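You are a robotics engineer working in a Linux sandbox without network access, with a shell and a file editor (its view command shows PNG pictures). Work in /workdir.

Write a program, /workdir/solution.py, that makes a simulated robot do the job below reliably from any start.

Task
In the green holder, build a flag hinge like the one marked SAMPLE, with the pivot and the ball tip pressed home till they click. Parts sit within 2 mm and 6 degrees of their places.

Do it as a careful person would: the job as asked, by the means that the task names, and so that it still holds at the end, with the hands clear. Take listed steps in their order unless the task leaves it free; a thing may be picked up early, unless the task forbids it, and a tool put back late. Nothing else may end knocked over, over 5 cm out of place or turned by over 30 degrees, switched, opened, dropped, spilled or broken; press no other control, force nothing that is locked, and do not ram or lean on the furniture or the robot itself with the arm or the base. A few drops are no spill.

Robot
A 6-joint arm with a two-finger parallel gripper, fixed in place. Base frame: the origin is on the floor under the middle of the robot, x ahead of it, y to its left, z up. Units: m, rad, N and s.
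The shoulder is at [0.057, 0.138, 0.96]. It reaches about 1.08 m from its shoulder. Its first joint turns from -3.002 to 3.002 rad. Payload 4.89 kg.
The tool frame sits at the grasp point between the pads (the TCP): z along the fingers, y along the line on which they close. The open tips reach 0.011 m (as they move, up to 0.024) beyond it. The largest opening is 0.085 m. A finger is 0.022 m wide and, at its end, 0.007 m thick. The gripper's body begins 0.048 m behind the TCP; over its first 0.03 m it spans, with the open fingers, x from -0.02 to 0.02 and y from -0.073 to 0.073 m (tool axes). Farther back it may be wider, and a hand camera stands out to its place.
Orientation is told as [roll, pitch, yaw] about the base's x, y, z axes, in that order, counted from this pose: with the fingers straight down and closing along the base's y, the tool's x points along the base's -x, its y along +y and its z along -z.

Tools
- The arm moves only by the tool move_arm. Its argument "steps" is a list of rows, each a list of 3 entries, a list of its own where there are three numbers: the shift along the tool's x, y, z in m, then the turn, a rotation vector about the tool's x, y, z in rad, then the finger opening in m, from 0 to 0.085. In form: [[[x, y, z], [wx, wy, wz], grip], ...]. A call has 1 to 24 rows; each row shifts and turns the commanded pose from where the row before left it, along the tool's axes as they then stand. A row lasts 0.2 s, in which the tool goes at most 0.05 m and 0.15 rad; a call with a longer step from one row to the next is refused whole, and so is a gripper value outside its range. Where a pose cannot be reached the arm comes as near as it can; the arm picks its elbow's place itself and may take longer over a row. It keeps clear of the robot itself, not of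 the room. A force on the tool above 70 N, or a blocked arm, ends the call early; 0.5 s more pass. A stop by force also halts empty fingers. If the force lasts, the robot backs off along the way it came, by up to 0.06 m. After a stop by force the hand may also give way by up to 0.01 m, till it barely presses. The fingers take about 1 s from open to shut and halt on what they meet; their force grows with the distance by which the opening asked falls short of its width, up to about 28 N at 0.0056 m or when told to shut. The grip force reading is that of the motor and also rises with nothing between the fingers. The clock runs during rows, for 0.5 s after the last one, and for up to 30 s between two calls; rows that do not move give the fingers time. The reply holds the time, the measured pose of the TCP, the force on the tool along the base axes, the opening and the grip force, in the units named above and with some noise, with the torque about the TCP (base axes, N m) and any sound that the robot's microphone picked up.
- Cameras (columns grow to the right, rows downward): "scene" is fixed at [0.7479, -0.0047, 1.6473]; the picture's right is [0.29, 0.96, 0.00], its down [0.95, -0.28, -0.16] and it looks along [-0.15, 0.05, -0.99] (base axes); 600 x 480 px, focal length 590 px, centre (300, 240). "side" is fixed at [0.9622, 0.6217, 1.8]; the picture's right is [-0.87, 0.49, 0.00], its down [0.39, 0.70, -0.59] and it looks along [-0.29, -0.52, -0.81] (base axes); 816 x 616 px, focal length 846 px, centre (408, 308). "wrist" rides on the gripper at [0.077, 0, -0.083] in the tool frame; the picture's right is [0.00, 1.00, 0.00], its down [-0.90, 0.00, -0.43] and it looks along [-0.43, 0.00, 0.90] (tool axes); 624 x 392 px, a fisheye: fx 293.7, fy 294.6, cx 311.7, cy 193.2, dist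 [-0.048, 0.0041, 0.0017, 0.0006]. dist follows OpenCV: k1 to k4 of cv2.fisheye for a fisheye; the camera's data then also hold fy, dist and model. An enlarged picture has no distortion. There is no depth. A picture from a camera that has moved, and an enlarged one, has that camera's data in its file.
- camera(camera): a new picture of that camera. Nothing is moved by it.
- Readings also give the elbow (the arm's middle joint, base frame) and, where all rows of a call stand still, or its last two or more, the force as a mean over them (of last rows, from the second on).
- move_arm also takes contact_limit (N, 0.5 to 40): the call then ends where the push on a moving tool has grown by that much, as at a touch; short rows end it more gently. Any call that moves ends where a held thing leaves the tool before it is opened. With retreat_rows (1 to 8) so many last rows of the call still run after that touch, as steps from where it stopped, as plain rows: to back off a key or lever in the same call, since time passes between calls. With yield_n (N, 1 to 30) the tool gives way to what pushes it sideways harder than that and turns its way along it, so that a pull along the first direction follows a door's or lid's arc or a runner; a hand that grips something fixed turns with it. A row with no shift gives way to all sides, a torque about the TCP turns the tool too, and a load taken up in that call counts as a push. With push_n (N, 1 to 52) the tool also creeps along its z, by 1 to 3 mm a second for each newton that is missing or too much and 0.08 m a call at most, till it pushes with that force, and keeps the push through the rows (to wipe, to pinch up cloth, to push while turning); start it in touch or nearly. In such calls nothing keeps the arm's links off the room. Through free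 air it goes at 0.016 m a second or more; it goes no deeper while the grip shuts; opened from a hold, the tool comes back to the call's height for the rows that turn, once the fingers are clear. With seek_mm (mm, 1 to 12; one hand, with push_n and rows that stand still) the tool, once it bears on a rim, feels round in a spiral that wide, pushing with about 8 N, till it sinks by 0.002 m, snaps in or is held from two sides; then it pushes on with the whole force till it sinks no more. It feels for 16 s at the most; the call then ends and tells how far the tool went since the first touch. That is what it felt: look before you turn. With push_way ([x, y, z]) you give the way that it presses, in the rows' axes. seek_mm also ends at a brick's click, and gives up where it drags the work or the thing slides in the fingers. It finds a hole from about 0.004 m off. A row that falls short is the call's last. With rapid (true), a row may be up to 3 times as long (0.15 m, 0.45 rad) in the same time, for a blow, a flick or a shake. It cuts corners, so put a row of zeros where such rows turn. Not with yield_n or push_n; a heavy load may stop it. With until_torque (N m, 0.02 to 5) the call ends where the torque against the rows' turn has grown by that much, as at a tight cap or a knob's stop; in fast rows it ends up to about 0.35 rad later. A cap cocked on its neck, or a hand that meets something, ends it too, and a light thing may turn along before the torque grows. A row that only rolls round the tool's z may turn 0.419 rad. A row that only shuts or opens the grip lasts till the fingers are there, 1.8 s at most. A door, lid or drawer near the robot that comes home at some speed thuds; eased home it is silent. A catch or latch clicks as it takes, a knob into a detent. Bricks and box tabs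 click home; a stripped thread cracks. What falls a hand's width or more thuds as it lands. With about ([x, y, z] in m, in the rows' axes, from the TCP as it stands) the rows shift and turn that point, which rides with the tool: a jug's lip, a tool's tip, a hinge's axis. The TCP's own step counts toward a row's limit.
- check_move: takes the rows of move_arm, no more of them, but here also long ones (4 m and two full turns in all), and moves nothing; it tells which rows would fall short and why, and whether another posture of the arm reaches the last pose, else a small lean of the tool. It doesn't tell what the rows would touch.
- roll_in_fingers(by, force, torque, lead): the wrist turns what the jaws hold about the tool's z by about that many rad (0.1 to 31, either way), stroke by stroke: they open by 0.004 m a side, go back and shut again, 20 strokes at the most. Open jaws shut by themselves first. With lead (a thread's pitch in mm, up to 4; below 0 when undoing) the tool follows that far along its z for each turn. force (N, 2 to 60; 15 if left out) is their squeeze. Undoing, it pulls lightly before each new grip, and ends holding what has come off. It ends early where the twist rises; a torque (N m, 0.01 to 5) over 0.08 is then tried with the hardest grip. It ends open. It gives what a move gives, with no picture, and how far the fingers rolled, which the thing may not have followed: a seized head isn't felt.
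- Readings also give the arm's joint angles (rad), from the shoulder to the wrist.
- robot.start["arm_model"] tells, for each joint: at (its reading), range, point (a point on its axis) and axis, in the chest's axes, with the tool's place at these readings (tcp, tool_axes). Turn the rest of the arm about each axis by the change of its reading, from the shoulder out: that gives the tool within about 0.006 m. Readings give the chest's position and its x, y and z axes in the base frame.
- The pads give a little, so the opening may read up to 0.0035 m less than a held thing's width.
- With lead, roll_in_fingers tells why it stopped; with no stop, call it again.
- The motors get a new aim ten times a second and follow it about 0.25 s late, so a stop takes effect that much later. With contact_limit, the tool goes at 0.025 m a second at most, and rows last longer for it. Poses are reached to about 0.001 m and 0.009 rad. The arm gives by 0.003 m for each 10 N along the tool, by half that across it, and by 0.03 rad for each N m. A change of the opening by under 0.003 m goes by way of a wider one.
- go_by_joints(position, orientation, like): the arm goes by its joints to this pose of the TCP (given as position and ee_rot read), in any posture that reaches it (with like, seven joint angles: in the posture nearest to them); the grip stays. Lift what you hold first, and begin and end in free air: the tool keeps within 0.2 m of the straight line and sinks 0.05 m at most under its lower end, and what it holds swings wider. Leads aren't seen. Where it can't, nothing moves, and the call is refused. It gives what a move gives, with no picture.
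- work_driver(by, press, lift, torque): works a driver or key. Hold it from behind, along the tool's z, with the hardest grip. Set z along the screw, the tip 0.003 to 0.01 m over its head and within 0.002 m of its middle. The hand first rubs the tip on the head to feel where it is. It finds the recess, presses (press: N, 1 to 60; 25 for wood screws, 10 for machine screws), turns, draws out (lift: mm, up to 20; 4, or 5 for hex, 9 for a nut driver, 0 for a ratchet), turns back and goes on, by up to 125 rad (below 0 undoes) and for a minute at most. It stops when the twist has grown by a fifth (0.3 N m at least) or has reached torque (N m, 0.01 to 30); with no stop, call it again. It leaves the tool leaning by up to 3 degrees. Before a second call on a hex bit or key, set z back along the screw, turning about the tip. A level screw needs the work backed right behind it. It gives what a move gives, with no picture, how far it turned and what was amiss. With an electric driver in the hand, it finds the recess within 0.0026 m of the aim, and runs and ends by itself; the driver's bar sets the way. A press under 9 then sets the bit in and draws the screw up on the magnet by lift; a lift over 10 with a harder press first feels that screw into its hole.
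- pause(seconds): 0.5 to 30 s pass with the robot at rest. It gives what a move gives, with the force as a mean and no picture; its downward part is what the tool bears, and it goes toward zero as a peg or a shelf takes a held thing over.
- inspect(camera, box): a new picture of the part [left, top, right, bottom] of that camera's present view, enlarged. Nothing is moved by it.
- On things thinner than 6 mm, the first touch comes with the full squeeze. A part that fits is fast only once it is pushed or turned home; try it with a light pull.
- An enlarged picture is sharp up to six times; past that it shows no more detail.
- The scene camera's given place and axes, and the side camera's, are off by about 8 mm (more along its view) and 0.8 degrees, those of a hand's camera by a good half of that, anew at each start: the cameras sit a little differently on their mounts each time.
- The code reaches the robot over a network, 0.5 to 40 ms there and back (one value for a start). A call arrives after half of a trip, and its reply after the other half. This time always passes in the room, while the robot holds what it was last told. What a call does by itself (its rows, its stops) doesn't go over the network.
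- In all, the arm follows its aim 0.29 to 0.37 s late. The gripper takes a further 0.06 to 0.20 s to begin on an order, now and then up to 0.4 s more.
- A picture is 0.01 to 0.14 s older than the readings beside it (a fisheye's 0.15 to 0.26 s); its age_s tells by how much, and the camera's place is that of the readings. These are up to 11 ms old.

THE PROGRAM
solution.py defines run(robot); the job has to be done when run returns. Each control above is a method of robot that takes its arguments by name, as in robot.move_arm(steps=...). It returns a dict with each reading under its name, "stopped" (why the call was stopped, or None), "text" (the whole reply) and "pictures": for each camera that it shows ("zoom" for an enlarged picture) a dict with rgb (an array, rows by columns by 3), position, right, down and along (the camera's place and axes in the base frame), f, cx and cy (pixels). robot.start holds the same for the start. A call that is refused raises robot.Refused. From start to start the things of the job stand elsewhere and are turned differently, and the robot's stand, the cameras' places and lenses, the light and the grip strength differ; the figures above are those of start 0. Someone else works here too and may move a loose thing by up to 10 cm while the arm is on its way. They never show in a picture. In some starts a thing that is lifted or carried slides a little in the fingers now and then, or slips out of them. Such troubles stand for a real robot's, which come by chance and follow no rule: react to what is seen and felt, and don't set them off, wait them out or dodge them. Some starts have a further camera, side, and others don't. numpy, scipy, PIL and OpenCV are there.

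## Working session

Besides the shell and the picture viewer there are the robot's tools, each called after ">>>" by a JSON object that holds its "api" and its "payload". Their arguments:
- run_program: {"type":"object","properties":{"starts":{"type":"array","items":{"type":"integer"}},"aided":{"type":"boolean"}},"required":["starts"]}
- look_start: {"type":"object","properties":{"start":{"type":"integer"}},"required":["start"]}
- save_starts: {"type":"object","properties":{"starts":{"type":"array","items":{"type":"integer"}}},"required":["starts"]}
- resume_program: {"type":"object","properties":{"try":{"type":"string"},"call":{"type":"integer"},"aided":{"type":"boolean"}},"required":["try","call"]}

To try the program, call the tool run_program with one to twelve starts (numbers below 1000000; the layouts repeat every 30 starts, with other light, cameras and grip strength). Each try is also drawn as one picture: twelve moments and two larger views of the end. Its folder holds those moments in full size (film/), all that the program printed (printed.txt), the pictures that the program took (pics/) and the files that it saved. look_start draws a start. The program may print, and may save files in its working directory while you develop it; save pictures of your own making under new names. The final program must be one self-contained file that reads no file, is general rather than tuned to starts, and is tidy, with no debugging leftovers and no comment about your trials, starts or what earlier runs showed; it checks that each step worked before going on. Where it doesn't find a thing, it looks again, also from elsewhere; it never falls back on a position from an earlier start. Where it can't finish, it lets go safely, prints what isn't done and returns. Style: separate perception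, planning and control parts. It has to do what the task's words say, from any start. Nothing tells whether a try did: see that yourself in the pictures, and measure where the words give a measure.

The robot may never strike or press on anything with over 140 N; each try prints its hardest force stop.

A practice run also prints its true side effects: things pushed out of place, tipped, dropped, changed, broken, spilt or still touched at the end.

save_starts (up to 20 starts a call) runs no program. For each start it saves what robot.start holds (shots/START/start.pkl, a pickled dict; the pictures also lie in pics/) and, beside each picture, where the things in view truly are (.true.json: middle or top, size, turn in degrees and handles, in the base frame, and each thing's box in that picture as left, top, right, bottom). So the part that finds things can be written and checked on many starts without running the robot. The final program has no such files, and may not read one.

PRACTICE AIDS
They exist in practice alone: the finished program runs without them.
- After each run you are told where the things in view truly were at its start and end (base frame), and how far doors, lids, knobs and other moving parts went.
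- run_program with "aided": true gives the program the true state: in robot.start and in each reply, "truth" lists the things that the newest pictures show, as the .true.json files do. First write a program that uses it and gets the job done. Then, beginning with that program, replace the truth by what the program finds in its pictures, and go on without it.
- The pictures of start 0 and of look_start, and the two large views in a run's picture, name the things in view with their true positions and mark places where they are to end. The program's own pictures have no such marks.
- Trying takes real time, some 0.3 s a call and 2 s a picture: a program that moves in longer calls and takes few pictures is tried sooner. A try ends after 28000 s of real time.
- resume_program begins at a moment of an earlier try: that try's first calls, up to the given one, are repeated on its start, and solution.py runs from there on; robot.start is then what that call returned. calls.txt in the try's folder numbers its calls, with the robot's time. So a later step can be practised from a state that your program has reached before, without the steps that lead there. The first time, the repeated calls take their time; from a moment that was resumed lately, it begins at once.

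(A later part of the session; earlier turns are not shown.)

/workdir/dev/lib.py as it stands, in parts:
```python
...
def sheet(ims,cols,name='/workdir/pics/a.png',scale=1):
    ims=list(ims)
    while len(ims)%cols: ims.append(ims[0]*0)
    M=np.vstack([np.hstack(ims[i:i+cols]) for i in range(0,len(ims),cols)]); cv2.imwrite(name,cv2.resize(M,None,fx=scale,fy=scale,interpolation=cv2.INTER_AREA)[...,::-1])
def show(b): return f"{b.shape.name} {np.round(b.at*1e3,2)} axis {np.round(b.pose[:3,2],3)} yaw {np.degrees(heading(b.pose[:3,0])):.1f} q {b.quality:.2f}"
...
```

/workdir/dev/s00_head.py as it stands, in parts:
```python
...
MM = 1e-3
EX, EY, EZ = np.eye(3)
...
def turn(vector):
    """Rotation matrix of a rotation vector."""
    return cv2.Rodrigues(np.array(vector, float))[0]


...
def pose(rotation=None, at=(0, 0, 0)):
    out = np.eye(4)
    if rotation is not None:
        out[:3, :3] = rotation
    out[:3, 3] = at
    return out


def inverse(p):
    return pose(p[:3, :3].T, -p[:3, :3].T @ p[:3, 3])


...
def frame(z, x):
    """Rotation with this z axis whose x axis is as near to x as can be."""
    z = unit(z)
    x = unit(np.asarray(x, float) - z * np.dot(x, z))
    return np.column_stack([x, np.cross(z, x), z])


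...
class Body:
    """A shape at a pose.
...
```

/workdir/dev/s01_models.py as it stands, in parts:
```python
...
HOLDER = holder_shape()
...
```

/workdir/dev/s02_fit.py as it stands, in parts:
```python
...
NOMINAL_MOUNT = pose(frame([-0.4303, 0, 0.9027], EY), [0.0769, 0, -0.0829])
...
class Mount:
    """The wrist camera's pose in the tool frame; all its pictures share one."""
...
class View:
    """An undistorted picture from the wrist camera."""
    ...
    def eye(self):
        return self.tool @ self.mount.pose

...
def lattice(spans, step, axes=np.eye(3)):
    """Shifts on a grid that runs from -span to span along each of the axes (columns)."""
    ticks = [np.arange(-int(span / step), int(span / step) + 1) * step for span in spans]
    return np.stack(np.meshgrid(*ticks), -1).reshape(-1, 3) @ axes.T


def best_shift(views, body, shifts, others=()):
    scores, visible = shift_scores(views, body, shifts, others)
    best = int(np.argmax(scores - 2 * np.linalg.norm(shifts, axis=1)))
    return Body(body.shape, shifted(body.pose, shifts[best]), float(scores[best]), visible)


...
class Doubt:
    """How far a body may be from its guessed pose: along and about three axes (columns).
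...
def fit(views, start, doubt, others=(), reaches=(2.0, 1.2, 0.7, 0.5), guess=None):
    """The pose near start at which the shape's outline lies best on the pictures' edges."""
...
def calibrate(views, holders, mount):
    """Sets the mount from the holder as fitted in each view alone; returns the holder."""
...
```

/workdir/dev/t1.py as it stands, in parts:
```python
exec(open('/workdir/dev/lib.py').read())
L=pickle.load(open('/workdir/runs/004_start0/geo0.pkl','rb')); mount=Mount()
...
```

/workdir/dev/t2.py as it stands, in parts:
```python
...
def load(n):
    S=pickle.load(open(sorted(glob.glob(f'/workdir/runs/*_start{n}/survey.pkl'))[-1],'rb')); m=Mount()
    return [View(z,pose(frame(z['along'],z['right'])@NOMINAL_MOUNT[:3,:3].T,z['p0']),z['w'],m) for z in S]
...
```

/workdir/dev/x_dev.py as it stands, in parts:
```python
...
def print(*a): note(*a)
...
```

View /workdir/runs/036_start1082/film.png

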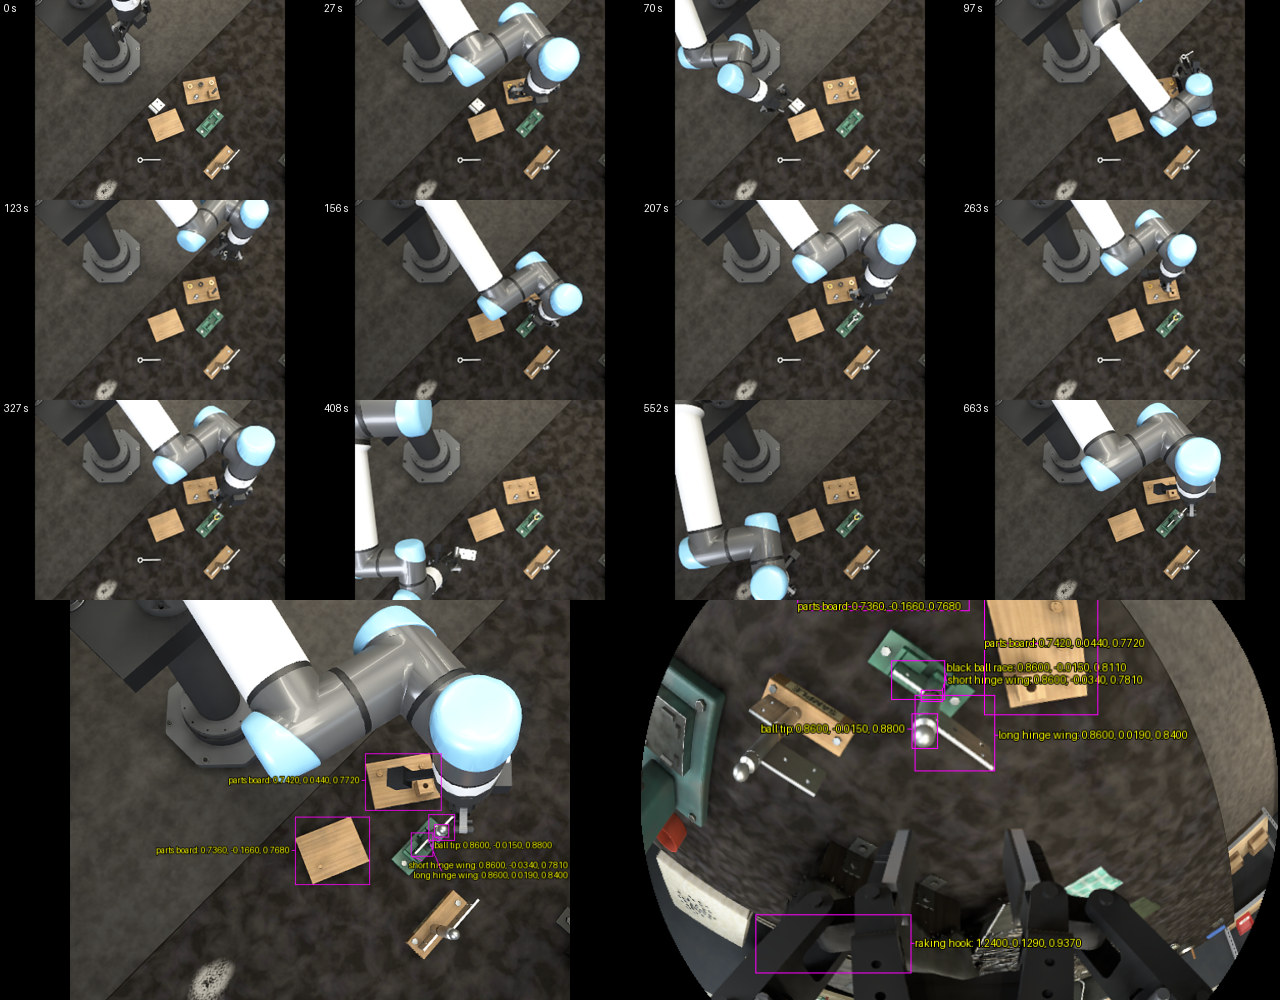

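```bash
cd /workdir; cp solution.py dev/final_036.py; ls runs/036_start1082 runs/036_start1082/film; ls runs/036_start1082/pics | wc -l
```

```text
runs/036_start1082:
calls.txt
film
film.png
pics
printed.txt
solution.py

runs/036_start1082/film:
00_0s.png
01_27s.png
02_70s.png
03_97s.png
04_123s.png
05_156s.png
06_207s.png
07_263s.png
08_327s.png
09_408s.png
10_552s.png
11_663s.png
206
```

>>> {"api": "run_program", "payload": {"starts": [1330,1361,1392,1423,1454,1485,1516,1547,1578,1609]}}

```text
start 1330: the program ran to its end; ended at 448 s after 253 calls; force stops 0; side effects: none; picture: runs/037_start1330/film.png
truly, at the start (base frame, m): short hinge wing middle [0.734, -0.032, 0.773], turned -108.0 degrees; brass washer middle [0.875, 0.388, 0.771], turned -107.0 degrees; black ball race middle [0.862, 0.344, 0.774], turned -107.0 degrees; brass washer middle [0.848, 0.3, 0.771], turned -107.0 degrees; long hinge wing middle [0.746, 0.091, 0.772], turned 159.0 degrees; stepped pivot middle [0.919, 0.363, 0.812], turned -107.0 degrees; ball tip middle [0.909, 0.315, 0.775], turned -170.0 degrees
truly, at the end (base frame, m): short hinge wing middle [0.91, 0.116, 0.781], turned -90.0 degrees; brass washer middle [0.91, 0.135, 0.805], turned -118.0 degrees; black ball race middle [0.91, 0.135, 0.811], turned -105.0 degrees; brass washer middle [0.91, 0.135, 0.816], turned -131.0 degrees; long hinge wing middle [0.91, 0.169, 0.84], turned 90.0 degrees; stepped pivot middle [0.91, 0.135, 0.823], turned -123.0 degrees; ball tip middle [0.91, 0.135, 0.88], turned -172.0 degrees; parts board middle [0.883, 0.338, 0.772], turned -107.0 degrees; parts board middle [0.87, -0.055, 0.768], turned -90.0 degrees; raking hook middle [1.29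, 0.279, 0.937], turned -87.0 degrees
truly, parts that move: press ram slides from 0 (shut) to 86 (open) mm: -0 at the start, -0 to -0 on the way, -0 at the end
Mishap: the arm was stopped on its way: stopped in row 7: the held thing left the tool; the commanded pose is now the measured one.
The hinge is built.

start 1361: the program ran to its end; ended at 570 s after 311 calls; force stops 0; side effects: none; picture: runs/037_start1361/film.png
truly, at the start (base frame, m): short hinge wing middle [0.708, -0.184, 0.773], turned -18.0 degrees; brass washer middle [0.755, 0.163, 0.771], turned -99.0 degrees; black ball race middle [0.748, 0.117, 0.774], turned -99.0 degrees; brass washer middle [0.74, 0.072, 0.771], turned -99.0 degrees; long hinge wing middle [0.794, -0.103, 0.756], turned 103.0 degrees; stepped pivot middle [0.802, 0.144, 0.812], turned -99.0 degrees; ball tip middle [0.781, 0.117, 0.775], turned -96.0 degrees
truly, at the end (base frame, m): short hinge wing middle [0.86, -0.084, 0.781], turned -90.0 degrees; brass washer middle [0.86, -0.066, 0.816], turned -108.0 degrees; black ball race middle [0.86, -0.066, 0.811], turned -138.0 degrees; brass washer middle [0.86, -0.065, 0.805], turned -120.0 degrees; long hinge wing middle [0.86, -0.031, 0.84], turned 90.0 degrees; stepped pivot middle [0.86, -0.065, 0.823], turned -119.0 degrees; ball tip middle [0.86, -0.065, 0.88], turned -107.0 degrees; parts board middle [0.769, 0.114, 0.772], turned -99.0 degrees; parts board middle [0.82, -0.255, 0.768], turned -90.0 degrees; raking hook middle [1.24, 0.079, 0.937], turned -87.0 degrees
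Mishap: the arm was stopped on its way: stopped in row 14: the held thing left the tool; the commanded pose is now the measured one.
The hinge is built.

start 1392: the program ran to its end; ended at 393 s after 230 calls; force stops 0; side effects: none; picture: runs/037_start1392/film.png
truly, at the start (base frame, m): short hinge wing middle [0.773, 0.441, 0.777], turned 23.0 degrees; brass washer middle [0.579, 0.602, 0.771], turned -32.0 degrees; black ball race middle [0.617, 0.577, 0.774], turned -32.0 degrees; brass washer middle [0.656, 0.552, 0.771], turned -32.0 degrees; long hinge wing middle [0.876, 0.218, 0.772], turned 45.0 degrees; stepped pivot middle [0.614, 0.637, 0.812], turned -32.0 degrees; ball tip middle [0.669, 0.602, 0.775], turned -32.0 degrees
truly, at the end (base frame, m): short hinge wing middle [0.703, 0.442, 0.781], turned -45.0 degrees; brass washer middle [0.689, 0.456, 0.816], turned -30.0 degrees; black ball race middle [0.69, 0.456, 0.811], turned -29.0 degrees; brass washer middle [0.69, 0.456, 0.805], turned -45.0 degrees; long hinge wing middle [0.665, 0.48, 0.84], turned 135.0 degrees; stepped pivot middle [0.689, 0.456, 0.823], turned -45.0 degrees; ball tip middle [0.689, 0.456, 0.88], turned -31.0 degrees; parts board middle [0.629, 0.596, 0.772], turned -32.0 degrees; parts board middle [0.795, 0.293, 0.768], turned -45.0 degrees; raking hook middle [0.856, 0.827, 0.937], turned -42.0 degrees
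truly, parts that move: press ram slides from 0 (shut) to 86 (open) mm: -0 at the start, -0 to -0 on the way, -0 at the end
The hinge is built.

start 1423: the program ran to its end; ended at 414 s after 236 calls; force stops 0; side effects: none; picture: runs/037_start1423/film.png
truly, at the start (base frame, m): short hinge wing middle [0.823, -0.071, 0.783], turned 66.0 degrees; brass washer middle [0.798, 0.265, 0.771], turned -88.0 degrees; black ball race middle [0.799, 0.219, 0.774], turned -88.0 degrees; brass washer middle [0.801, 0.173, 0.771], turned -88.0 degrees; long hinge wing middle [0.961, -0.125, 0.772], turned 84.0 degrees; stepped pivot middle [0.847, 0.256, 0.812], turned -88.0 degrees; ball tip middle [0.849, 0.191, 0.775], turned -88.0 degrees; parts board middle [0.821, 0.22, 0.772], turned -88.0 degrees
truly, at the end (base frame, m): short hinge wing middle [0.96, 0.066, 0.781], turned -90.0 degrees; brass washer middle [0.96, 0.085, 0.816], turned -111.0 degrees; black ball race middle [0.96, 0.085, 0.811], turned -136.0 degrees; brass washer middle [0.96, 0.085, 0.805], turned -76.0 degrees; long hinge wing middle [0.961, 0.119, 0.84], turned 89.0 degrees; stepped pivot middle [0.96, 0.085, 0.823], turned -120.0 degrees; ball tip middle [0.96, 0.085, 0.88], turned -129.0 degrees; parts board middle [0.821, 0.22, 0.772], turned -88.0 degrees; parts board middle [0.848, -0.039, 0.768], turned -97.0 degrees; raking hook middle [1.34, 0.229, 0.937], turned -87.0 degrees
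truly, parts that move: press ram slides from 0 (shut) to 86 (open) mm: -0 at the start, -0 to -0 on the way, -0 at the end; hinge's free leaf turns from 178 (shut) to 0 (open) degrees: -0 at the start, -0 to -0 on the way, -0 at the end
The hinge is built.

start 1454: the program ran to its end; ended at 380 s after 220 calls; force stops 0; side effects: none; picture: runs/037_start1454/film.png
truly, at the start (base frame, m): short hinge wing middle [0.856, -0.356, 0.779], turned 44.0 degrees; brass washer middle [0.862, 0.129, 0.771], turned -100.0 degrees; black ball race middle [0.854, 0.084, 0.774], turned -100.0 degrees; brass washer middle [0.846, 0.039, 0.771], turned -100.0 degrees; long hinge wing middle [0.81, -0.118, 0.772], turned -164.0 degrees; stepped pivot middle [0.909, 0.11, 0.812], turned -100.0 degrees; ball tip middle [0.897, 0.046, 0.775], turned -100.0 degrees
truly, at the end (base frame, m): short hinge wing middle [0.91, -0.084, 0.781], turned -90.0 degrees; brass washer middle [0.91, -0.065, 0.805], turned -120.0 degrees; black ball race middle [0.91, -0.065, 0.811], turned -106.0 degrees; brass washer middle [0.91, -0.065, 0.816], turned -102.0 degrees; long hinge wing middle [0.91, -0.031, 0.84], turned 89.0 degrees; stepped pivot middle [0.91, -0.065, 0.823], turned -109.0 degrees; ball tip middle [0.91, -0.065, 0.88], turned -108.0 degrees; parts board middle [0.876, 0.08, 0.772], turned -100.0 degrees; parts board middle [0.878, -0.279, 0.768], turned -113.0 degrees; raking hook middle [1.29, 0.079, 0.937], turned -87.0 degrees
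truly, parts that move: press ram slides from 0 (shut) to 86 (open) mm: -0 at the start, -0 to -0 on the way, -0 at the end; hinge's free leaf turns from 178 (shut) to 0 (open) degrees: -0 at the start, -0 to -0 on the way, -0 at the end
The hinge is built.

start 1485: the program ran to its end; ended at 470 s after 270 calls; force stops 0; side effects: none; picture: runs/037_start1485/film.png
truly, at the start (base frame, m): short hinge wing middle [0.626, -0.028, 0.783], turned 1.0 degrees; brass washer middle [0.685, 0.267, 0.771], turned -61.0 degrees; black ball race middle [0.707, 0.227, 0.774], turned -61.0 degrees; brass washer middle [0.729, 0.186, 0.771], turned -61.0 degrees; long hinge wing middle [0.748, -0.15, 0.772], turned 28.0 degrees; stepped pivot middle [0.733, 0.281, 0.812], turned -61.0 degrees; ball tip middle [0.764, 0.224, 0.775], turned -61.0 degrees
truly, at the end (base frame, m): short hinge wing middle [0.81, 0.116, 0.781], turned -90.0 degrees; brass washer middle [0.81, 0.134, 0.805], turned -107.0 degrees; black ball race middle [0.81, 0.134, 0.811], turned -57.0 degrees; brass washer middle [0.81, 0.135, 0.816], turned -45.0 degrees; long hinge wing middle [0.81, 0.169, 0.84], turned 90.0 degrees; stepped pivot middle [0.81, 0.135, 0.823], turned -72.0 degrees; ball tip middle [0.81, 0.135, 0.88], turned -78.0 degrees; parts board middle [0.726, 0.237, 0.772], turned -61.0 degrees; parts board middle [0.665, -0.014, 0.768], turned -106.0 degrees; raking hook middle [1.19, 0.279, 0.937], turned -87.0 degrees
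truly, parts that move: press ram slides from 0 (shut) to 86 (open) mm: -0 at the start, -0 to -0 on the way, -0 at the end; hinge's free leaf turns from 178 (shut) to 0 (open) degrees: -0 at the start, -0 to -0 on the way, -0 at the end
Mishap: the arm was stopped on its way: stopped in row 7: the held thing left the tool; the commanded pose is now the measured one.
The hinge is built.

start 1516: the program ran to its end; ended at 378 s after 227 calls; force stops 0; side effects: none; picture: runs/037_start1516/film.png
truly, at the start (base frame, m): short hinge wing middle [0.772, -0.118, 0.773], turned -147.0 degrees; brass washer middle [0.869, 0.129, 0.771], turned -91.0 degrees; black ball race middle [0.868, 0.083, 0.774], turned -91.0 degrees; brass washer middle [0.868, 0.037, 0.771], turned -91.0 degrees; long hinge wing middle [0.887, -0.176, 0.776], turned -72.0 degrees; stepped pivot middle [0.918, 0.117, 0.812], turned -91.0 degrees; ball tip middle [0.903, 0.061, 0.775], turned -71.0 degrees
truly, at the end (base frame, m): short hinge wing middle [0.86, -0.084, 0.781], turned -90.0 degrees; brass washer middle [0.86, -0.065, 0.816], turned -101.0 degrees; black ball race middle [0.86, -0.065, 0.811], turned -108.0 degrees; brass washer middle [0.86, -0.065, 0.805], turned -90.0 degrees; long hinge wing middle [0.86, -0.031, 0.84], turned 90.0 degrees; stepped pivot middle [0.86, -0.065, 0.823], turned -105.0 degrees; ball tip middle [0.86, -0.065, 0.88], turned -88.0 degrees; parts board middle [0.89, 0.082, 0.772], turned -91.0 degrees; parts board middle [0.82, -0.255, 0.768], turned -90.0 degrees; raking hook middle [1.24, 0.079, 0.937], turned -87.0 degrees
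truly, parts that move: press ram slides from 0 (shut) to 86 (open) mm: -0 at the start, -0 to -0 on the way, -0 at the end
The hinge is built.

start 1547: the program ran to its end; ended at 400 s after 222 calls; force stops 0; side effects: none; picture: runs/037_start1547/film.png
truly, at the start (base frame, m): short hinge wing middle [0.759, -0.157, 0.773], turned 133.0 degrees; brass washer middle [0.729, 0.152, 0.771], turned -63.0 degrees; black ball race middle [0.75, 0.111, 0.774], turned -63.0 degrees; brass washer middle [0.771, 0.07, 0.771], turned -63.0 degrees; long hinge wing middle [0.819, -0.038, 0.772], turned 134.0 degrees; stepped pivot middle [0.778, 0.164, 0.812], turned -63.0 degrees; ball tip middle [0.807, 0.106, 0.775], turned -63.0 degrees
truly, at the end (base frame, m): short hinge wing middle [0.91, -0.034, 0.781], turned -90.0 degrees; brass washer middle [0.91, -0.015, 0.816], turned -77.0 degrees; black ball race middle [0.91, -0.015, 0.811], turned -68.0 degrees; brass washer middle [0.91, -0.015, 0.805], turned -60.0 degrees; long hinge wing middle [0.91, 0.019, 0.84], turned 89.0 degrees; stepped pivot middle [0.91, -0.015, 0.823], turned -80.0 degrees; ball tip middle [0.91, -0.015, 0.88], turned -81.0 degrees; parts board middle [0.77, 0.121, 0.772], turned -63.0 degrees; parts board middle [0.87, -0.205, 0.768], turned -90.0 degrees; raking hook middle [1.29, 0.129, 0.937], turned -87.0 degrees
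The hinge is built.

start 1578: the program ran to its end; ended at 542 s after 313 calls; force stops 0; side effects: none; picture: runs/037_start1578/film.png
truly, at the start (base frame, m): short hinge wing middle [0.715, -0.211, 0.773], turned 71.0 degrees; brass washer middle [0.778, 0.142, 0.771], turned -91.0 degrees; black ball race middle [0.777, 0.096, 0.774], turned -91.0 degrees; brass washer middle [0.776, 0.05, 0.771], turned -91.0 degrees; long hinge wing middle [0.836, -0.367, 0.772], turned 37.0 degrees; stepped pivot middle [0.827, 0.13, 0.812], turned -91.0 degrees; ball tip middle [0.826, 0.095, 0.775], turned 138.0 degrees
truly, at the end (base frame, m): short hinge wing middle [0.86, -0.084, 0.781], turned -90.0 degrees; brass washer middle [0.86, -0.065, 0.816], turned -105.0 degrees; black ball race middle [0.86, -0.065, 0.811], turned -75.0 degrees; brass washer middle [0.86, -0.065, 0.805], turned -105.0 degrees; long hinge wing middle [0.861, -0.031, 0.84], turned 90.0 degrees; stepped pivot middle [0.86, -0.065, 0.823], turned -106.0 degrees; ball tip middle [0.86, -0.065, 0.88], turned -110.0 degrees; parts board middle [0.799, 0.096, 0.772], turned -91.0 degrees; parts board middle [0.82, -0.255, 0.768], turned -90.0 degrees; raking hook middle [1.24, 0.079, 0.937], turned -87.0 degrees
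truly, parts that move: hinge's free leaf turns from 178 (shut) to 0 (open) degrees: -0 at the start, -0 to -0 on the way, -0 at the end
Mishap: the arm was stopped on its way: stopped in row 15: the held thing left the tool; the commanded pose is now the measured one.
Mishap: the arm was stopped on its way: stopped in row 13: the held thing left the tool; the commanded pose is now the measured one.
The hinge is built.

start 1609: the program ran to its end; ended at 374 s after 219 calls; force stops 0; side effects: none; picture: runs/037_start1609/film.png
truly, at the start (base frame, m): short hinge wing middle [0.84, -0.266, 0.783], turned 119.0 degrees; brass washer middle [0.973, 0.145, 0.771], turned -122.0 degrees; black ball race middle [0.949, 0.106, 0.774], turned -122.0 degrees; brass washer middle [0.924, 0.067, 0.771], turned -122.0 degrees; long hinge wing middle [0.823, -0.101, 0.772], turned -117.0 degrees; stepped pivot middle [1.009, 0.109, 0.812], turned -122.0 degrees; ball tip middle [0.974, 0.054, 0.775], turned -122.0 degrees; parts board middle [0.872, -0.253, 0.768], turned -83.0 degrees
truly, at the end (base frame, m): short hinge wing middle [0.91, -0.034, 0.781], turned -90.0 degrees; brass washer middle [0.91, -0.015, 0.816], turned -154.0 degrees; black ball race middle [0.91, -0.015, 0.811], turned -101.0 degrees; brass washer middle [0.91, -0.015, 0.805], turned -120.0 degrees; long hinge wing middle [0.91, 0.019, 0.84], turned 90.0 degrees; stepped pivot middle [0.91, -0.015, 0.823], turned -137.0 degrees; ball tip middle [0.91, -0.015, 0.88], turned -144.0 degrees; parts board middle [0.967, 0.094, 0.772], turned -122.0 degrees; parts board middle [0.872, -0.253, 0.768], turned -83.0 degrees; raking hook middle [1.29, 0.129, 0.937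], turned -87.0 degrees
truly, parts that move: press ram slides from 0 (shut) to 86 (open) mm: -0 at the start, -0 to -0 on the way, -0 at the end; hinge's free leaf turns from 178 (shut) to 0 (open) degrees: -0 at the start, -0 to -0 on the way, -0 at the end
The hinge is built.
```

>>> {"api": "run_program", "payload": {"starts": [1640,1671,1702,1733,1764,1795,1826,1857,1888,1919]}}

```text
start 1640: the program ran to its end; ended at 437 s after 256 calls; force stops 0; side effects: none; picture: runs/038_start1640/film.png
truly, at the start (base frame, m): short hinge wing middle [0.894, -0.146, 0.773], turned 77.0 degrees; brass washer middle [0.793, 0.143, 0.771], turned -119.0 degrees; black ball race middle [0.771, 0.103, 0.774], turned -119.0 degrees; brass washer middle [0.748, 0.063, 0.771], turned -119.0 degrees; long hinge wing middle [0.712, -0.231, 0.772], turned 127.0 degrees; stepped pivot middle [0.83, 0.109, 0.812], turned -119.0 degrees; ball tip middle [0.806, 0.08, 0.775], turned -93.0 degrees
truly, at the end (base frame, m): short hinge wing middle [0.86, -0.034, 0.781], turned -90.0 degrees; brass washer middle [0.86, -0.015, 0.805], turned -130.0 degrees; black ball race middle [0.86, -0.016, 0.811], turned -125.0 degrees; brass washer middle [0.86, -0.015, 0.816], turned -119.0 degrees; long hinge wing middle [0.86, 0.019, 0.84], turned 90.0 degrees; stepped pivot middle [0.86, -0.015, 0.823], turned -136.0 degrees; ball tip middle [0.86, -0.015, 0.88], turned -114.0 degrees; parts board middle [0.79, 0.092, 0.772], turned -119.0 degrees; parts board middle [0.82, -0.205, 0.768], turned -90.0 degrees; raking hook middle [1.24, 0.129, 0.937], turned -87.0 degrees
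Mishap: the washer is not where it was.
The hinge is built.

start 1671: the program ran to its end; ended at 425 s after 243 calls; force stops 0; side effects: none; picture: runs/038_start1671/film.png
truly, at the start (base frame, m): short hinge wing middle [0.817, -0.028, 0.763], turned -175.0 degrees; brass washer middle [0.854, 0.297, 0.771], turned -66.0 degrees; black ball race middle [0.873, 0.255, 0.774], turned -66.0 degrees; brass washer middle [0.892, 0.213, 0.771], turned -66.0 degrees; long hinge wing middle [0.715, 0.019, 0.772], turned 36.0 degrees; stepped pivot middle [0.903, 0.307, 0.812], turned -66.0 degrees; ball tip middle [0.93, 0.247, 0.775], turned -66.0 degrees
truly, at the end (base frame, m): short hinge wing middle [0.86, 0.066, 0.781], turned -90.0 degrees; brass washer middle [0.86, 0.085, 0.805], turned -90.0 degrees; black ball race middle [0.86, 0.084, 0.811], turned -73.0 degrees; brass washer middle [0.86, 0.085, 0.816], turned -69.0 degrees; long hinge wing middle [0.861, 0.119, 0.84], turned 89.0 degrees; stepped pivot middle [0.86, 0.085, 0.823], turned -75.0 degrees; ball tip middle [0.86, 0.085, 0.88], turned -89.0 degrees; parts board middle [0.893, 0.264, 0.772], turned -66.0 degrees; parts board middle [0.82, -0.105, 0.768], turned -90.0 degrees; raking hook middle [1.24, 0.229, 0.937], turned -87.0 degrees
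The hinge is built.

start 1702: the program ran to its end; ended at 381 s after 219 calls; force stops 0; side effects: none; picture: runs/038_start1702/film.png
truly, at the start (base frame, m): short hinge wing middle [0.81, -0.328, 0.773], turned -148.0 degrees; brass washer middle [0.868, 0.164, 0.771], turned -87.0 degrees; black ball race middle [0.871, 0.118, 0.774], turned -87.0 degrees; brass washer middle [0.873, 0.072, 0.771], turned -87.0 degrees; long hinge wing middle [0.704, -0.131, 0.772], turned 43.0 degrees; stepped pivot middle [0.918, 0.156, 0.812], turned -87.0 degrees; ball tip middle [0.921, 0.091, 0.775], turned -87.0 degrees
truly, at the end (base frame, m): short hinge wing middle [0.86, -0.034, 0.781], turned -89.0 degrees; brass washer middle [0.86, -0.015, 0.816], turned -105.0 degrees; black ball race middle [0.86, -0.015, 0.811], turned -104.0 degrees; brass washer middle [0.86, -0.015, 0.805], turned -74.0 degrees; long hinge wing middle [0.86, 0.019, 0.84], turned 90.0 degrees; stepped pivot middle [0.86, -0.015, 0.823], turned -105.0 degrees; ball tip middle [0.86, -0.015, 0.88], turned -93.0 degrees; parts board middle [0.893, 0.119, 0.772], turned -87.0 degrees; parts board middle [0.82, -0.205, 0.768], turned -90.0 degrees; raking hook middle [1.24, 0.129, 0.937], turned -87.0 degrees
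truly, parts that move: press ram slides from 0 (shut) to 86 (open) mm: -0 at the start, -0 to -0 on the way, -0 at the end; hinge's free leaf turns from 178 (shut) to 0 (open) degrees: -0 at the start, -0 to -0 on the way, -0 at the end
The hinge is built.

start 1733: the program ran to its end; ended at 462 s after 261 calls; force stops 0; side effects: none; picture: runs/038_start1733/film.png
truly, at the start (base frame, m): short hinge wing middle [0.764, -0.206, 0.773], turned 68.0 degrees; brass washer middle [0.903, 0.164, 0.771], turned -109.0 degrees; black ball race middle [0.889, 0.12, 0.774], turned -109.0 degrees; brass washer middle [0.874, 0.076, 0.771], turned -109.0 degrees; long hinge wing middle [0.943, -0.288, 0.772], turned 73.0 degrees; stepped pivot middle [0.946, 0.138, 0.812], turned -109.0 degrees; ball tip middle [0.943, 0.104, 0.775], turned 1.0 degrees
truly, at the end (base frame, m): short hinge wing middle [0.91, -0.084, 0.781], turned -90.0 degrees; brass washer middle [0.91, -0.065, 0.805], turned -120.0 degrees; black ball race middle [0.91, -0.065, 0.811], turned -105.0 degrees; brass washer middle [0.91, -0.065, 0.816], turned -135.0 degrees; long hinge wing middle [0.911, -0.031, 0.84], turned 89.0 degrees; stepped pivot middle [0.91, -0.065, 0.823], turned -120.0 degrees; ball tip middle [0.91, -0.065, 0.88], turned -4.0 degrees; parts board middle [0.91, 0.113, 0.772], turned -109.0 degrees; parts board middle [0.87, -0.255, 0.768], turned -90.0 degrees; raking hook middle [1.29, 0.079, 0.937], turned -87.0 degrees
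truly, parts that move: hinge's free leaf turns from 178 (shut) to 0 (open) degrees: -0 at the start, -0 to -0 on the way, -0 at the end
Mishap: the arm was stopped on its way: stopped in row 20: the held thing left the tool; the commanded pose is now the measured one.
The hinge is built.

start 1764: the program ran to its end; ended at 786 s after 438 calls; force stops 0; side effects: none; picture: runs/038_start1764/film.png
truly, at the start (base frame, m): short hinge wing middle [0.895, -0.344, 0.773], turned -162.0 degrees; brass washer middle [0.796, 0.219, 0.771], turned -119.0 degrees; black ball race middle [0.774, 0.178, 0.774], turned -119.0 degrees; brass washer middle [0.751, 0.138, 0.771], turned -119.0 degrees; long hinge wing middle [0.941, -0.216, 0.772], turned -114.0 degrees; stepped pivot middle [0.833, 0.185, 0.812], turned -119.0 degrees; ball tip middle [0.802, 0.128, 0.775], turned -119.0 degrees
truly, at the end (base frame, m): short hinge wing middle [0.91, -0.034, 0.781], turned -90.0 degrees; brass washer middle [0.91, -0.016, 0.816], turned -141.0 degrees; black ball race middle [0.91, -0.015, 0.811], turned -157.0 degrees; brass washer middle [0.91, -0.015, 0.805], turned -131.0 degrees; long hinge wing middle [0.91, 0.019, 0.84], turned 90.0 degrees; stepped pivot middle [0.91, -0.015, 0.823], turned -131.0 degrees; ball tip middle [0.91, -0.015, 0.88], turned -126.0 degrees; parts board middle [0.793, 0.168, 0.772], turned -119.0 degrees; parts board middle [0.87, -0.205, 0.768], turned -90.0 degrees; raking hook middle [1.29, 0.129, 0.937], turned -87.0 degrees
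truly, parts that move: press ram slides from 0 (shut) to 86 (open) mm: -0 at the start, -0 to -0 on the way, -0 at the end; hinge's free leaf turns from 178 (shut) to 0 (open) degrees: -0 at the start, -0 to -0 on the way, -0 at the end; hinge's free leaf turns from 178 (shut) to 0 (open) degrees: -0 at the start, -0 to -0 on the way, -0 at the end; hinge's free leaf turns from 178 (shut) to 0 (open) degrees: -0 at the start, -0 to -0 on the way, -0 at the end
Mishap: the ball tip was not found.
Mishap: the ball tip was not found.
Mishap: the ball tip was not found.
The hinge is built.

start 1795: the program ran to its end; ended at 397 s after 234 calls; force stops 0; side effects: none; picture: runs/038_start1795/film.png
truly, at the start (base frame, m): short hinge wing middle [0.889, -0.241, 0.773], turned -65.0 degrees; brass washer middle [0.736, 0.256, 0.771], turned -98.0 degrees; black ball race middle [0.73, 0.21, 0.774], turned -98.0 degrees; brass washer middle [0.723, 0.164, 0.771], turned -98.0 degrees; long hinge wing middle [0.784, 0.01, 0.772], turned -48.0 degrees; stepped pivot middle [0.783, 0.238, 0.812], turned -98.0 degrees; ball tip middle [0.78, 0.149, 0.775], turned 95.0 degrees; parts board middle [0.751, 0.207, 0.772], turned -98.0 degrees; parts board middle [0.87, -0.105, 0.768], turned -90.0 degrees
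truly, at the end (base frame, m): short hinge wing middle [0.91, 0.066, 0.781], turned -90.0 degrees; brass washer middle [0.91, 0.085, 0.805], turned -106.0 degrees; black ball race middle [0.91, 0.085, 0.811], turned -98.0 degrees; brass washer middle [0.91, 0.085, 0.816], turned -96.0 degrees; long hinge wing middle [0.91, 0.119, 0.84], turned 90.0 degrees; stepped pivot middle [0.91, 0.085, 0.823], turned -105.0 degrees; ball tip middle [0.91, 0.085, 0.88], turned 88.0 degrees; parts board middle [0.751, 0.207, 0.772], turned -98.0 degrees; parts board middle [0.87, -0.105, 0.768], turned -90.0 degrees; raking hook middle [1.29, 0.229, 0.937], turned -87.0 degrees
truly, parts that move: press ram slides from 0 (shut) to 86 (open) mm: -0 at the start, -0 to -0 on the way, -0 at the end; hinge's free leaf turns from 178 (shut) to 0 (open) degrees: -0 at the start, -0 to -0 on the way, -0 at the end
The hinge is built.

start 1826: the program ran to its end; ended at 470 s after 268 calls; force stops 0; side effects: none; picture: runs/038_start1826/film.png
truly, at the start (base frame, m): short hinge wing middle [0.725, -0.025, 0.783], turned -41.0 degrees; brass washer middle [0.905, 0.23, 0.771], turned -78.0 degrees; black ball race middle [0.915, 0.185, 0.774], turned -78.0 degrees; brass washer middle [0.925, 0.141, 0.771], turned -78.0 degrees; long hinge wing middle [0.785, -0.247, 0.772], turned -22.0 degrees; stepped pivot middle [0.956, 0.23, 0.812], turned -78.0 degrees; ball tip middle [0.984, 0.149, 0.775], turned 124.0 degrees
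truly, at the end (base frame, m): short hinge wing middle [0.86, 0.016, 0.781], turned -90.0 degrees; brass washer middle [0.86, 0.035, 0.816], turned -101.0 degrees; black ball race middle [0.86, 0.035, 0.811], turned -71.0 degrees; brass washer middle [0.86, 0.035, 0.805], turned -81.0 degrees; long hinge wing middle [0.86, 0.069, 0.84], turned 90.0 degrees; stepped pivot middle [0.86, 0.035, 0.823], turned -86.0 degrees; ball tip middle [0.86, 0.035, 0.88], turned 116.0 degrees; parts board middle [0.937, 0.19, 0.772], turned -78.0 degrees; parts board middle [0.771, -0.04, 0.768], turned -77.0 degrees; raking hook middle [1.24, 0.179, 0.937], turned -87.0 degrees
truly, parts that move: hinge's free leaf turns from 178 (shut) to 0 (open) degrees: -0 at the start, -0 to -0 on the way, -0 at the end
Mishap: the arm was stopped on its way: stopped in row 13: the held thing left the tool; the commanded pose is now the measured one.
The hinge is built.

start 1857: the program ran to its end; ended at 379 s after 225 calls; force stops 0; side effects: none; picture: runs/038_start1857/film.png
truly, at the start (base frame, m): short hinge wing middle [0.885, -0.167, 0.773], turned 27.0 degrees; brass washer middle [0.698, 0.125, 0.771], turned -72.0 degrees; black ball race middle [0.712, 0.081, 0.774], turned -72.0 degrees; brass washer middle [0.726, 0.037, 0.771], turned -72.0 degrees; long hinge wing middle [0.714, -0.139, 0.772], turned 124.0 degrees; stepped pivot middle [0.748, 0.129, 0.812], turned -72.0 degrees; ball tip middle [0.761, 0.077, 0.775], turned 93.0 degrees; parts board middle [0.82, -0.255, 0.768], turned -90.0 degrees
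truly, at the end (base frame, m): short hinge wing middle [0.86, -0.085, 0.781], turned -90.0 degrees; brass washer middle [0.86, -0.066, 0.805], turned -90.0 degrees; black ball race middle [0.86, -0.065, 0.811], turned -74.0 degrees; brass washer middle [0.86, -0.066, 0.816], turned -72.0 degrees; long hinge wing middle [0.861, -0.031, 0.84], turned 89.0 degrees; stepped pivot middle [0.86, -0.065, 0.823], turned -90.0 degrees; ball tip middle [0.86, -0.066, 0.88], turned 76.0 degrees; parts board middle [0.733, 0.088, 0.772], turned -72.0 degrees; parts board middle [0.82, -0.255, 0.768], turned -90.0 degrees; raking hook middle [1.24, 0.079, 0.937], turned -87.0 degrees
The hinge is built.

start 1888: the program ran to its end; ended at 449 s after 260 calls; force stops 0; side effects: none; picture: runs/038_start1888/film.png
truly, at the start (base frame, m): short hinge wing middle [0.695, -0.072, 0.773], turned -100.0 degrees; brass washer middle [0.812, 0.28, 0.771], turned -119.0 degrees; black ball race middle [0.79, 0.24, 0.774], turned -119.0 degrees; brass washer middle [0.768, 0.2, 0.771], turned -119.0 degrees; long hinge wing middle [0.901, -0.109, 0.772], turned -66.0 degrees; stepped pivot middle [0.85, 0.247, 0.812], turned -119.0 degrees; ball tip middle [0.833, 0.22, 0.775], turned -119.0 degrees
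truly, at the end (base frame, m): short hinge wing middle [0.86, 0.065, 0.781], turned -90.0 degrees; brass washer middle [0.86, 0.084, 0.805], turned -137.0 degrees; black ball race middle [0.86, 0.084, 0.811], turned -129.0 degrees; brass washer middle [0.86, 0.084, 0.816], turned -134.0 degrees; long hinge wing middle [0.86, 0.119, 0.84], turned 91.0 degrees; stepped pivot middle [0.86, 0.085, 0.823], turned -128.0 degrees; ball tip middle [0.86, 0.085, 0.88], turned -126.0 degrees; parts board middle [0.809, 0.229, 0.772], turned -119.0 degrees; parts board middle [0.82, -0.105, 0.768], turned -90.0 degrees; raking hook middle [1.24, 0.229, 0.937], turned -87.0 degrees
truly, parts that move: press ram slides from 0 (shut) to 86 (open) mm: -0 at the start, -0 to -0 on the way, -0 at the end
Mishap: the arm was stopped on its way: stopped in row 8: the held thing left the tool; the commanded pose is now the measured one.
The hinge is built.

start 1919: the program ran to its end; ended at 1882 s after 903 calls; force stops 0; side effects: none; picture: runs/038_start1919/film.png
truly, at the start (base frame, m): short hinge wing middle [0.854, -0.16, 0.773], turned -44.0 degrees; brass washer middle [0.757, 0.236, 0.771], turned -125.0 degrees; black ball race middle [0.731, 0.199, 0.774], turned -125.0 degrees; brass washer middle [0.705, 0.161, 0.771], turned -125.0 degrees; long hinge wing middle [0.676, -0.152, 0.772], turned 40.0 degrees; stepped pivot middle [0.791, 0.2, 0.812], turned -125.0 degrees; ball tip middle [0.741, 0.122, 0.775], turned -23.0 degrees
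truly, at the end (base frame, m): short hinge wing middle [0.81, -0.034, 0.781], turned -90.0 degrees; brass washer middle [0.757, 0.236, 0.771], turned -125.0 degrees; black ball race middle [0.731, 0.199, 0.774], turned -125.0 degrees; brass washer middle [0.705, 0.161, 0.771], turned -125.0 degrees; long hinge wing middle [0.676, -0.152, 0.772], turned 40.0 degrees; stepped pivot middle [0.695, 0.023, 0.755], turned 147.0 degrees; ball tip middle [0.741, 0.122, 0.775], turned -23.0 degrees; raking hook middle [1.19, 0.129, 0.937], turned -87.0 degrees; parts board middle [0.749, 0.186, 0.772], turned -125.0 degrees; parts board middle [0.77, -0.205, 0.768], turned -90.0 degrees
truly, parts that move: hinge's free leaf turns from 178 (shut) to 0 (open) degrees: -0 at the start, -0 to -0 on the way, -0 at the end; hinge's free leaf turns from 178 (shut) to 0 (open) degrees: -0 at the start, -0 to -0 on the way, -0 at the end; hinge's free leaf turns from 178 (shut) to 0 (open) degrees: -0 at the start, -0 to -0 on the way, -0 at the end
Mishap: the pivot does not go into its place.
Mishap: the fingers met something beside the pivot.
Mishap: the pivot was not found.
Mishap: there is no way to take hold of the pivot.
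Mishap: the pivot is not where it was.
Mishap: the pivot was not found.
Mishap: there is no way to take hold of the pivot.
Mishap: the pivot is not where it was.
Mishap: the pivot was not found.
Mishap: the pivot was not found.
Mishap: the pivot was not found.
Mishap: the pivot was not found.
Not done: fitting the pivot, washer, ball race, washer, long wing, ball tip.
```

View /workdir/runs/038_start1919/film.png

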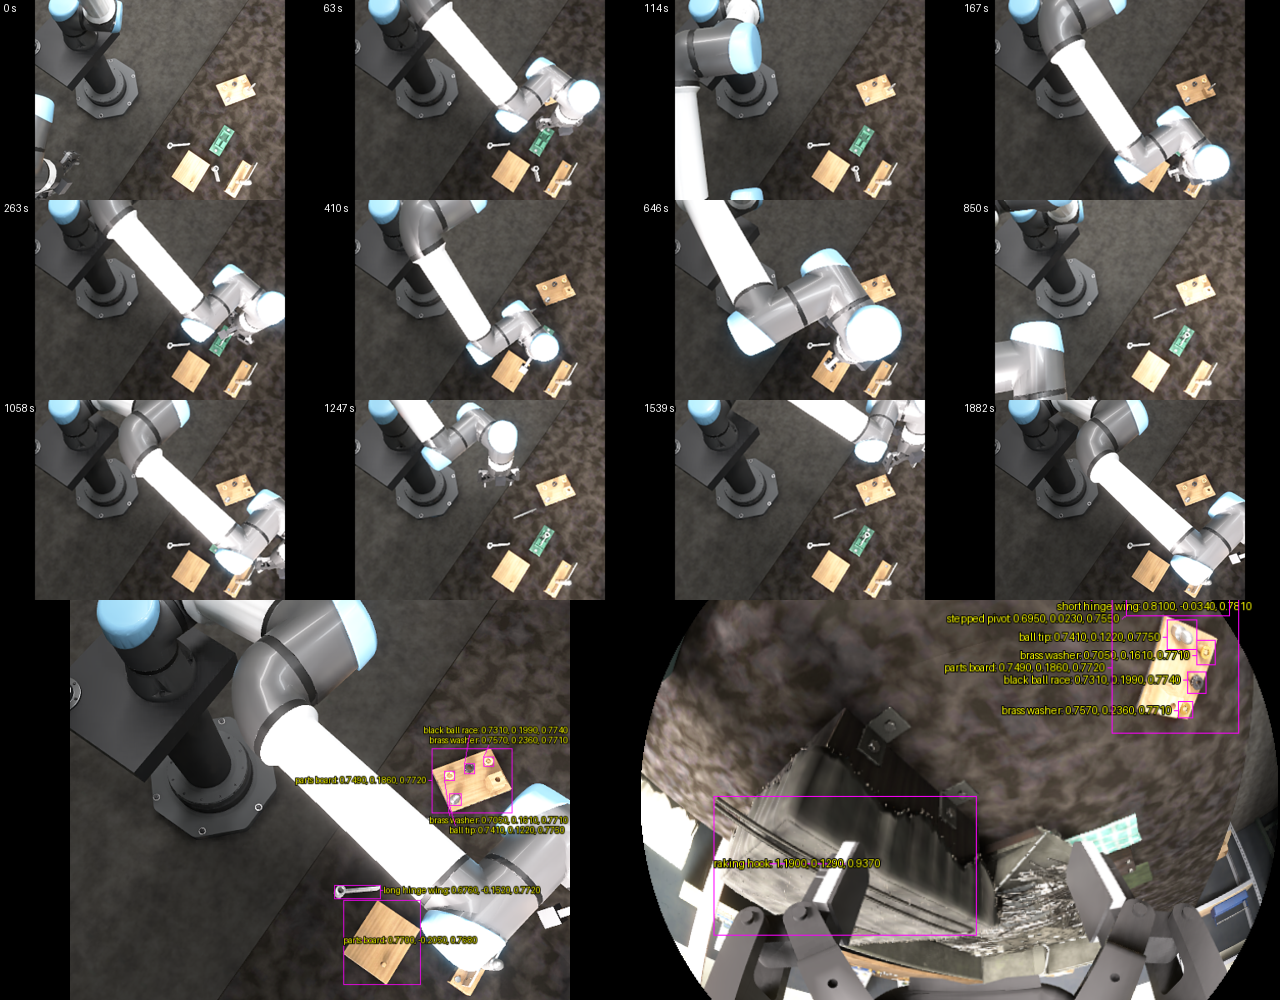

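```bash
cd /workdir; ls runs/038_start1919/pics | head -8; ls runs/038_start1919/pics | wc -l; cat runs/038_start1919/pics/$(ls runs/038_start1919/pics | grep json | sed -n 20p); echo; grep inspect runs/038_start1919/calls.txt | head -60 | awk '{printf "%d:%s@%s ", NR-1,$1,$2}'; echo; cat dev/lib.py
```

```text
000_scene.json
000_scene.png
000_side.json
000_side.png
000_wrist.json
000_wrist.png
005_zoom.json
005_zoom.png
818
{"position": [0.7445, 0.1089, 0.9927], "right": [0.7711, 0.6367, -0.0006], "down": [0.5444, -0.6587, 0.5196], "along": [0.3304, -0.401, -0.8544], "f": 1475.8, "cx": 288.1, "cy": 463.6, "age_s": 0.189}
0:4@7.0 1:6@9.7 2:8@12.9 3:10@15.3 4:12@19.4 5:14@22.7 6:17@30.8 7:19@34.4 8:21@40.1 9:23@42.4 10:25@44.7 11:27@47.0 12:29@49.3 13:31@62.8 14:33@65.7 15:35@68.6 16:37@74.7 17:39@77.8 18:41@80.7 19:43@85.6 20:45@87.7 21:47@89.8 22:49@91.9 23:51@94.0 24:53@100.9 25:55@104.0 26:57@107.1 27:60@114.7 28:62@117.6 29:64@120.4 30:66@125.0 31:68@127.3 32:70@129.6 33:72@131.8 34:74@134.1 35:76@142.0 36:78@144.9 37:80@147.8 38:83@155.6 39:85@158.7 40:87@161.6 41:89@166.9 42:90@167.3 43:92@169.3 44:100@183.9 45:109@198.3 46:118@213.9 47:120@218.2 48:122@221.6 49:123@222.0 50:125@223.8 51:133@240.1 52:138@251.8 53:144@265.4 54:150@278.9 55:156@292.4 56:162@306.8 57:167@319.5 58:178@348.7 59:180@353.0 
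import glob,pickle,time,sys,json,re
for _f in sorted(glob.glob('/workdir/dev/s[0-9][0-9]_*.py')): exec(compile(open(_f).read(),_f,'exec'))
np.set_printoptions(suppress=True,linewidth=170,precision=3)
def draw(v,bodies,k=1,others=()):
    im=cv2.resize(v.rgb,None,fx=k,fy=k,interpolation=cv2.INTER_CUBIC)
    for b in bodies:
        for u in v.outline(b,others)[1]: cv2.circle(im,tuple(np.round(((u+.5)*k-.5)*16).astype(int).tolist()),14,(255,0,0),-1,cv2.LINE_AA,4)
    return im
def sheet(ims,cols,name='/workdir/pics/a.png',scale=1):
    ims=list(ims)
    while len(ims)%cols: ims.append(ims[0]*0)
    M=np.vstack([np.hstack(ims[i:i+cols]) for i in range(0,len(ims),cols)]); cv2.imwrite(name,cv2.resize(M,None,fx=scale,fy=scale,interpolation=cv2.INTER_AREA)[...,::-1])
def show(b): return f"{b.shape.name} {np.round(b.at*1e3,2)} axis {np.round(b.pose[:3,2],3)} yaw {np.degrees(heading(b.pose[:3,0])):.1f} q {b.quality:.2f}"
def views_of(run):
    D=pickle.load(open(glob.glob('/workdir/runs/'+run)[0]+'/views.pkl','rb')); m=Mount(); m.pose=D['mount']
    class L(dict):
        def __missing__(s,i):
            z=D['views'][i]; s[i]=View(dict(z,rgb=cv2.imdecode(z['jpg'],1)),z['tool'],z['w'],m); return s[i]
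    F={}
    for j,name,p,px in D['fits']: F[j,name]=p
    return L(),F
def crop(v,point,half,bodies=(),out=470,others=()):
    u=v.project(np.array(point)); h=half*v.scale(point); k=out/(2*h)
    im=cv2.warpAffine(v.rgb,np.array([[k,0,out/2-k*u[0]],[0,k,out/2-k*u[1]]]),(out,out),flags=cv2.INTER_CUBIC)
    for b in bodies:
        for p in v.outline(b,others)[1]: cv2.circle(im,tuple(np.round(((p-u)*k+out/2)*16).astype(int).tolist()),18,(255,0,0),-1,cv2.LINE_AA,4)
    return im
```

```bash
cd /workdir; cat >> dev/lib.py <<'E'
def views_from_pics(run,opening=0.085):
    fs=sorted(glob.glob(f'/workdir/runs/{run}/pics/*_zoom.json'),key=lambda f:int(f.split('/')[-1].split('_')[0])); m=Mount()
    class L(dict):
        files=fs; mount=m; w=opening
        def __missing__(s,i):
            z=json.load(open(fs[i])); R=frame(z['along'],z['right'])@NOMINAL_MOUNT[:3,:3].T
            s[i]=View(dict(z,rgb=cv2.imread(fs[i][:-4]+'png')[...,::-1].copy()),pose(R,np.array(z['position'])-R@NOMINAL_MOUNT[:3,3]),s.w,m); s[i].index=i; return s[i]
    return L()
def recalibrate(V,idx,at,yaw=-90):
    holder=Body(HOLDER,pose(turn(np.radians(yaw)*EZ),at)); vs=[];hs=[]
    for i in idx:
        v=V[i]; g=best_shift([v],holder,lattice((0.02,0.02,0.008),1.3*MM,v.eye[:3,:3])); s=fit([v],g,Doubt(0.01,0.03))
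        if s.quality>0.45: vs.append(v);hs.append(s)
    return calibrate(vs,hs,V.mount)
E
cat > /tmp/a.py <<'E'
exec(open('/workdir/dev/lib.py').read())
V=views_from_pics('038_start1919'); print(len(V.files))
h=recalibrate(V,range(2,8),[0.81,-0.015,0.758]); print(show(h)); print(inverse(NOMINAL_MOUNT)@V.mount.pose)
ims=[]
for i in range(44,60):
    im=cv2.resize(V[i].rgb,(480,480)); cv2.putText(im,str(i),(8,40),0,1.3,(0,255,0),3); ims.append(im)
sheet(ims,4,scale=0.72)
E
python /tmp/a.py
```

```text
406
holder [811.33 -14.52 759.08] axis [-0.002 -0.     1.   ] yaw -89.9 q 0.76
[[ 1.     0.001 -0.004 -0.004]
 [-0.001  1.     0.003  0.003]
 [ 0.004 -0.003  1.    -0.001]
 [ 0.     0.     0.     1.   ]]
```

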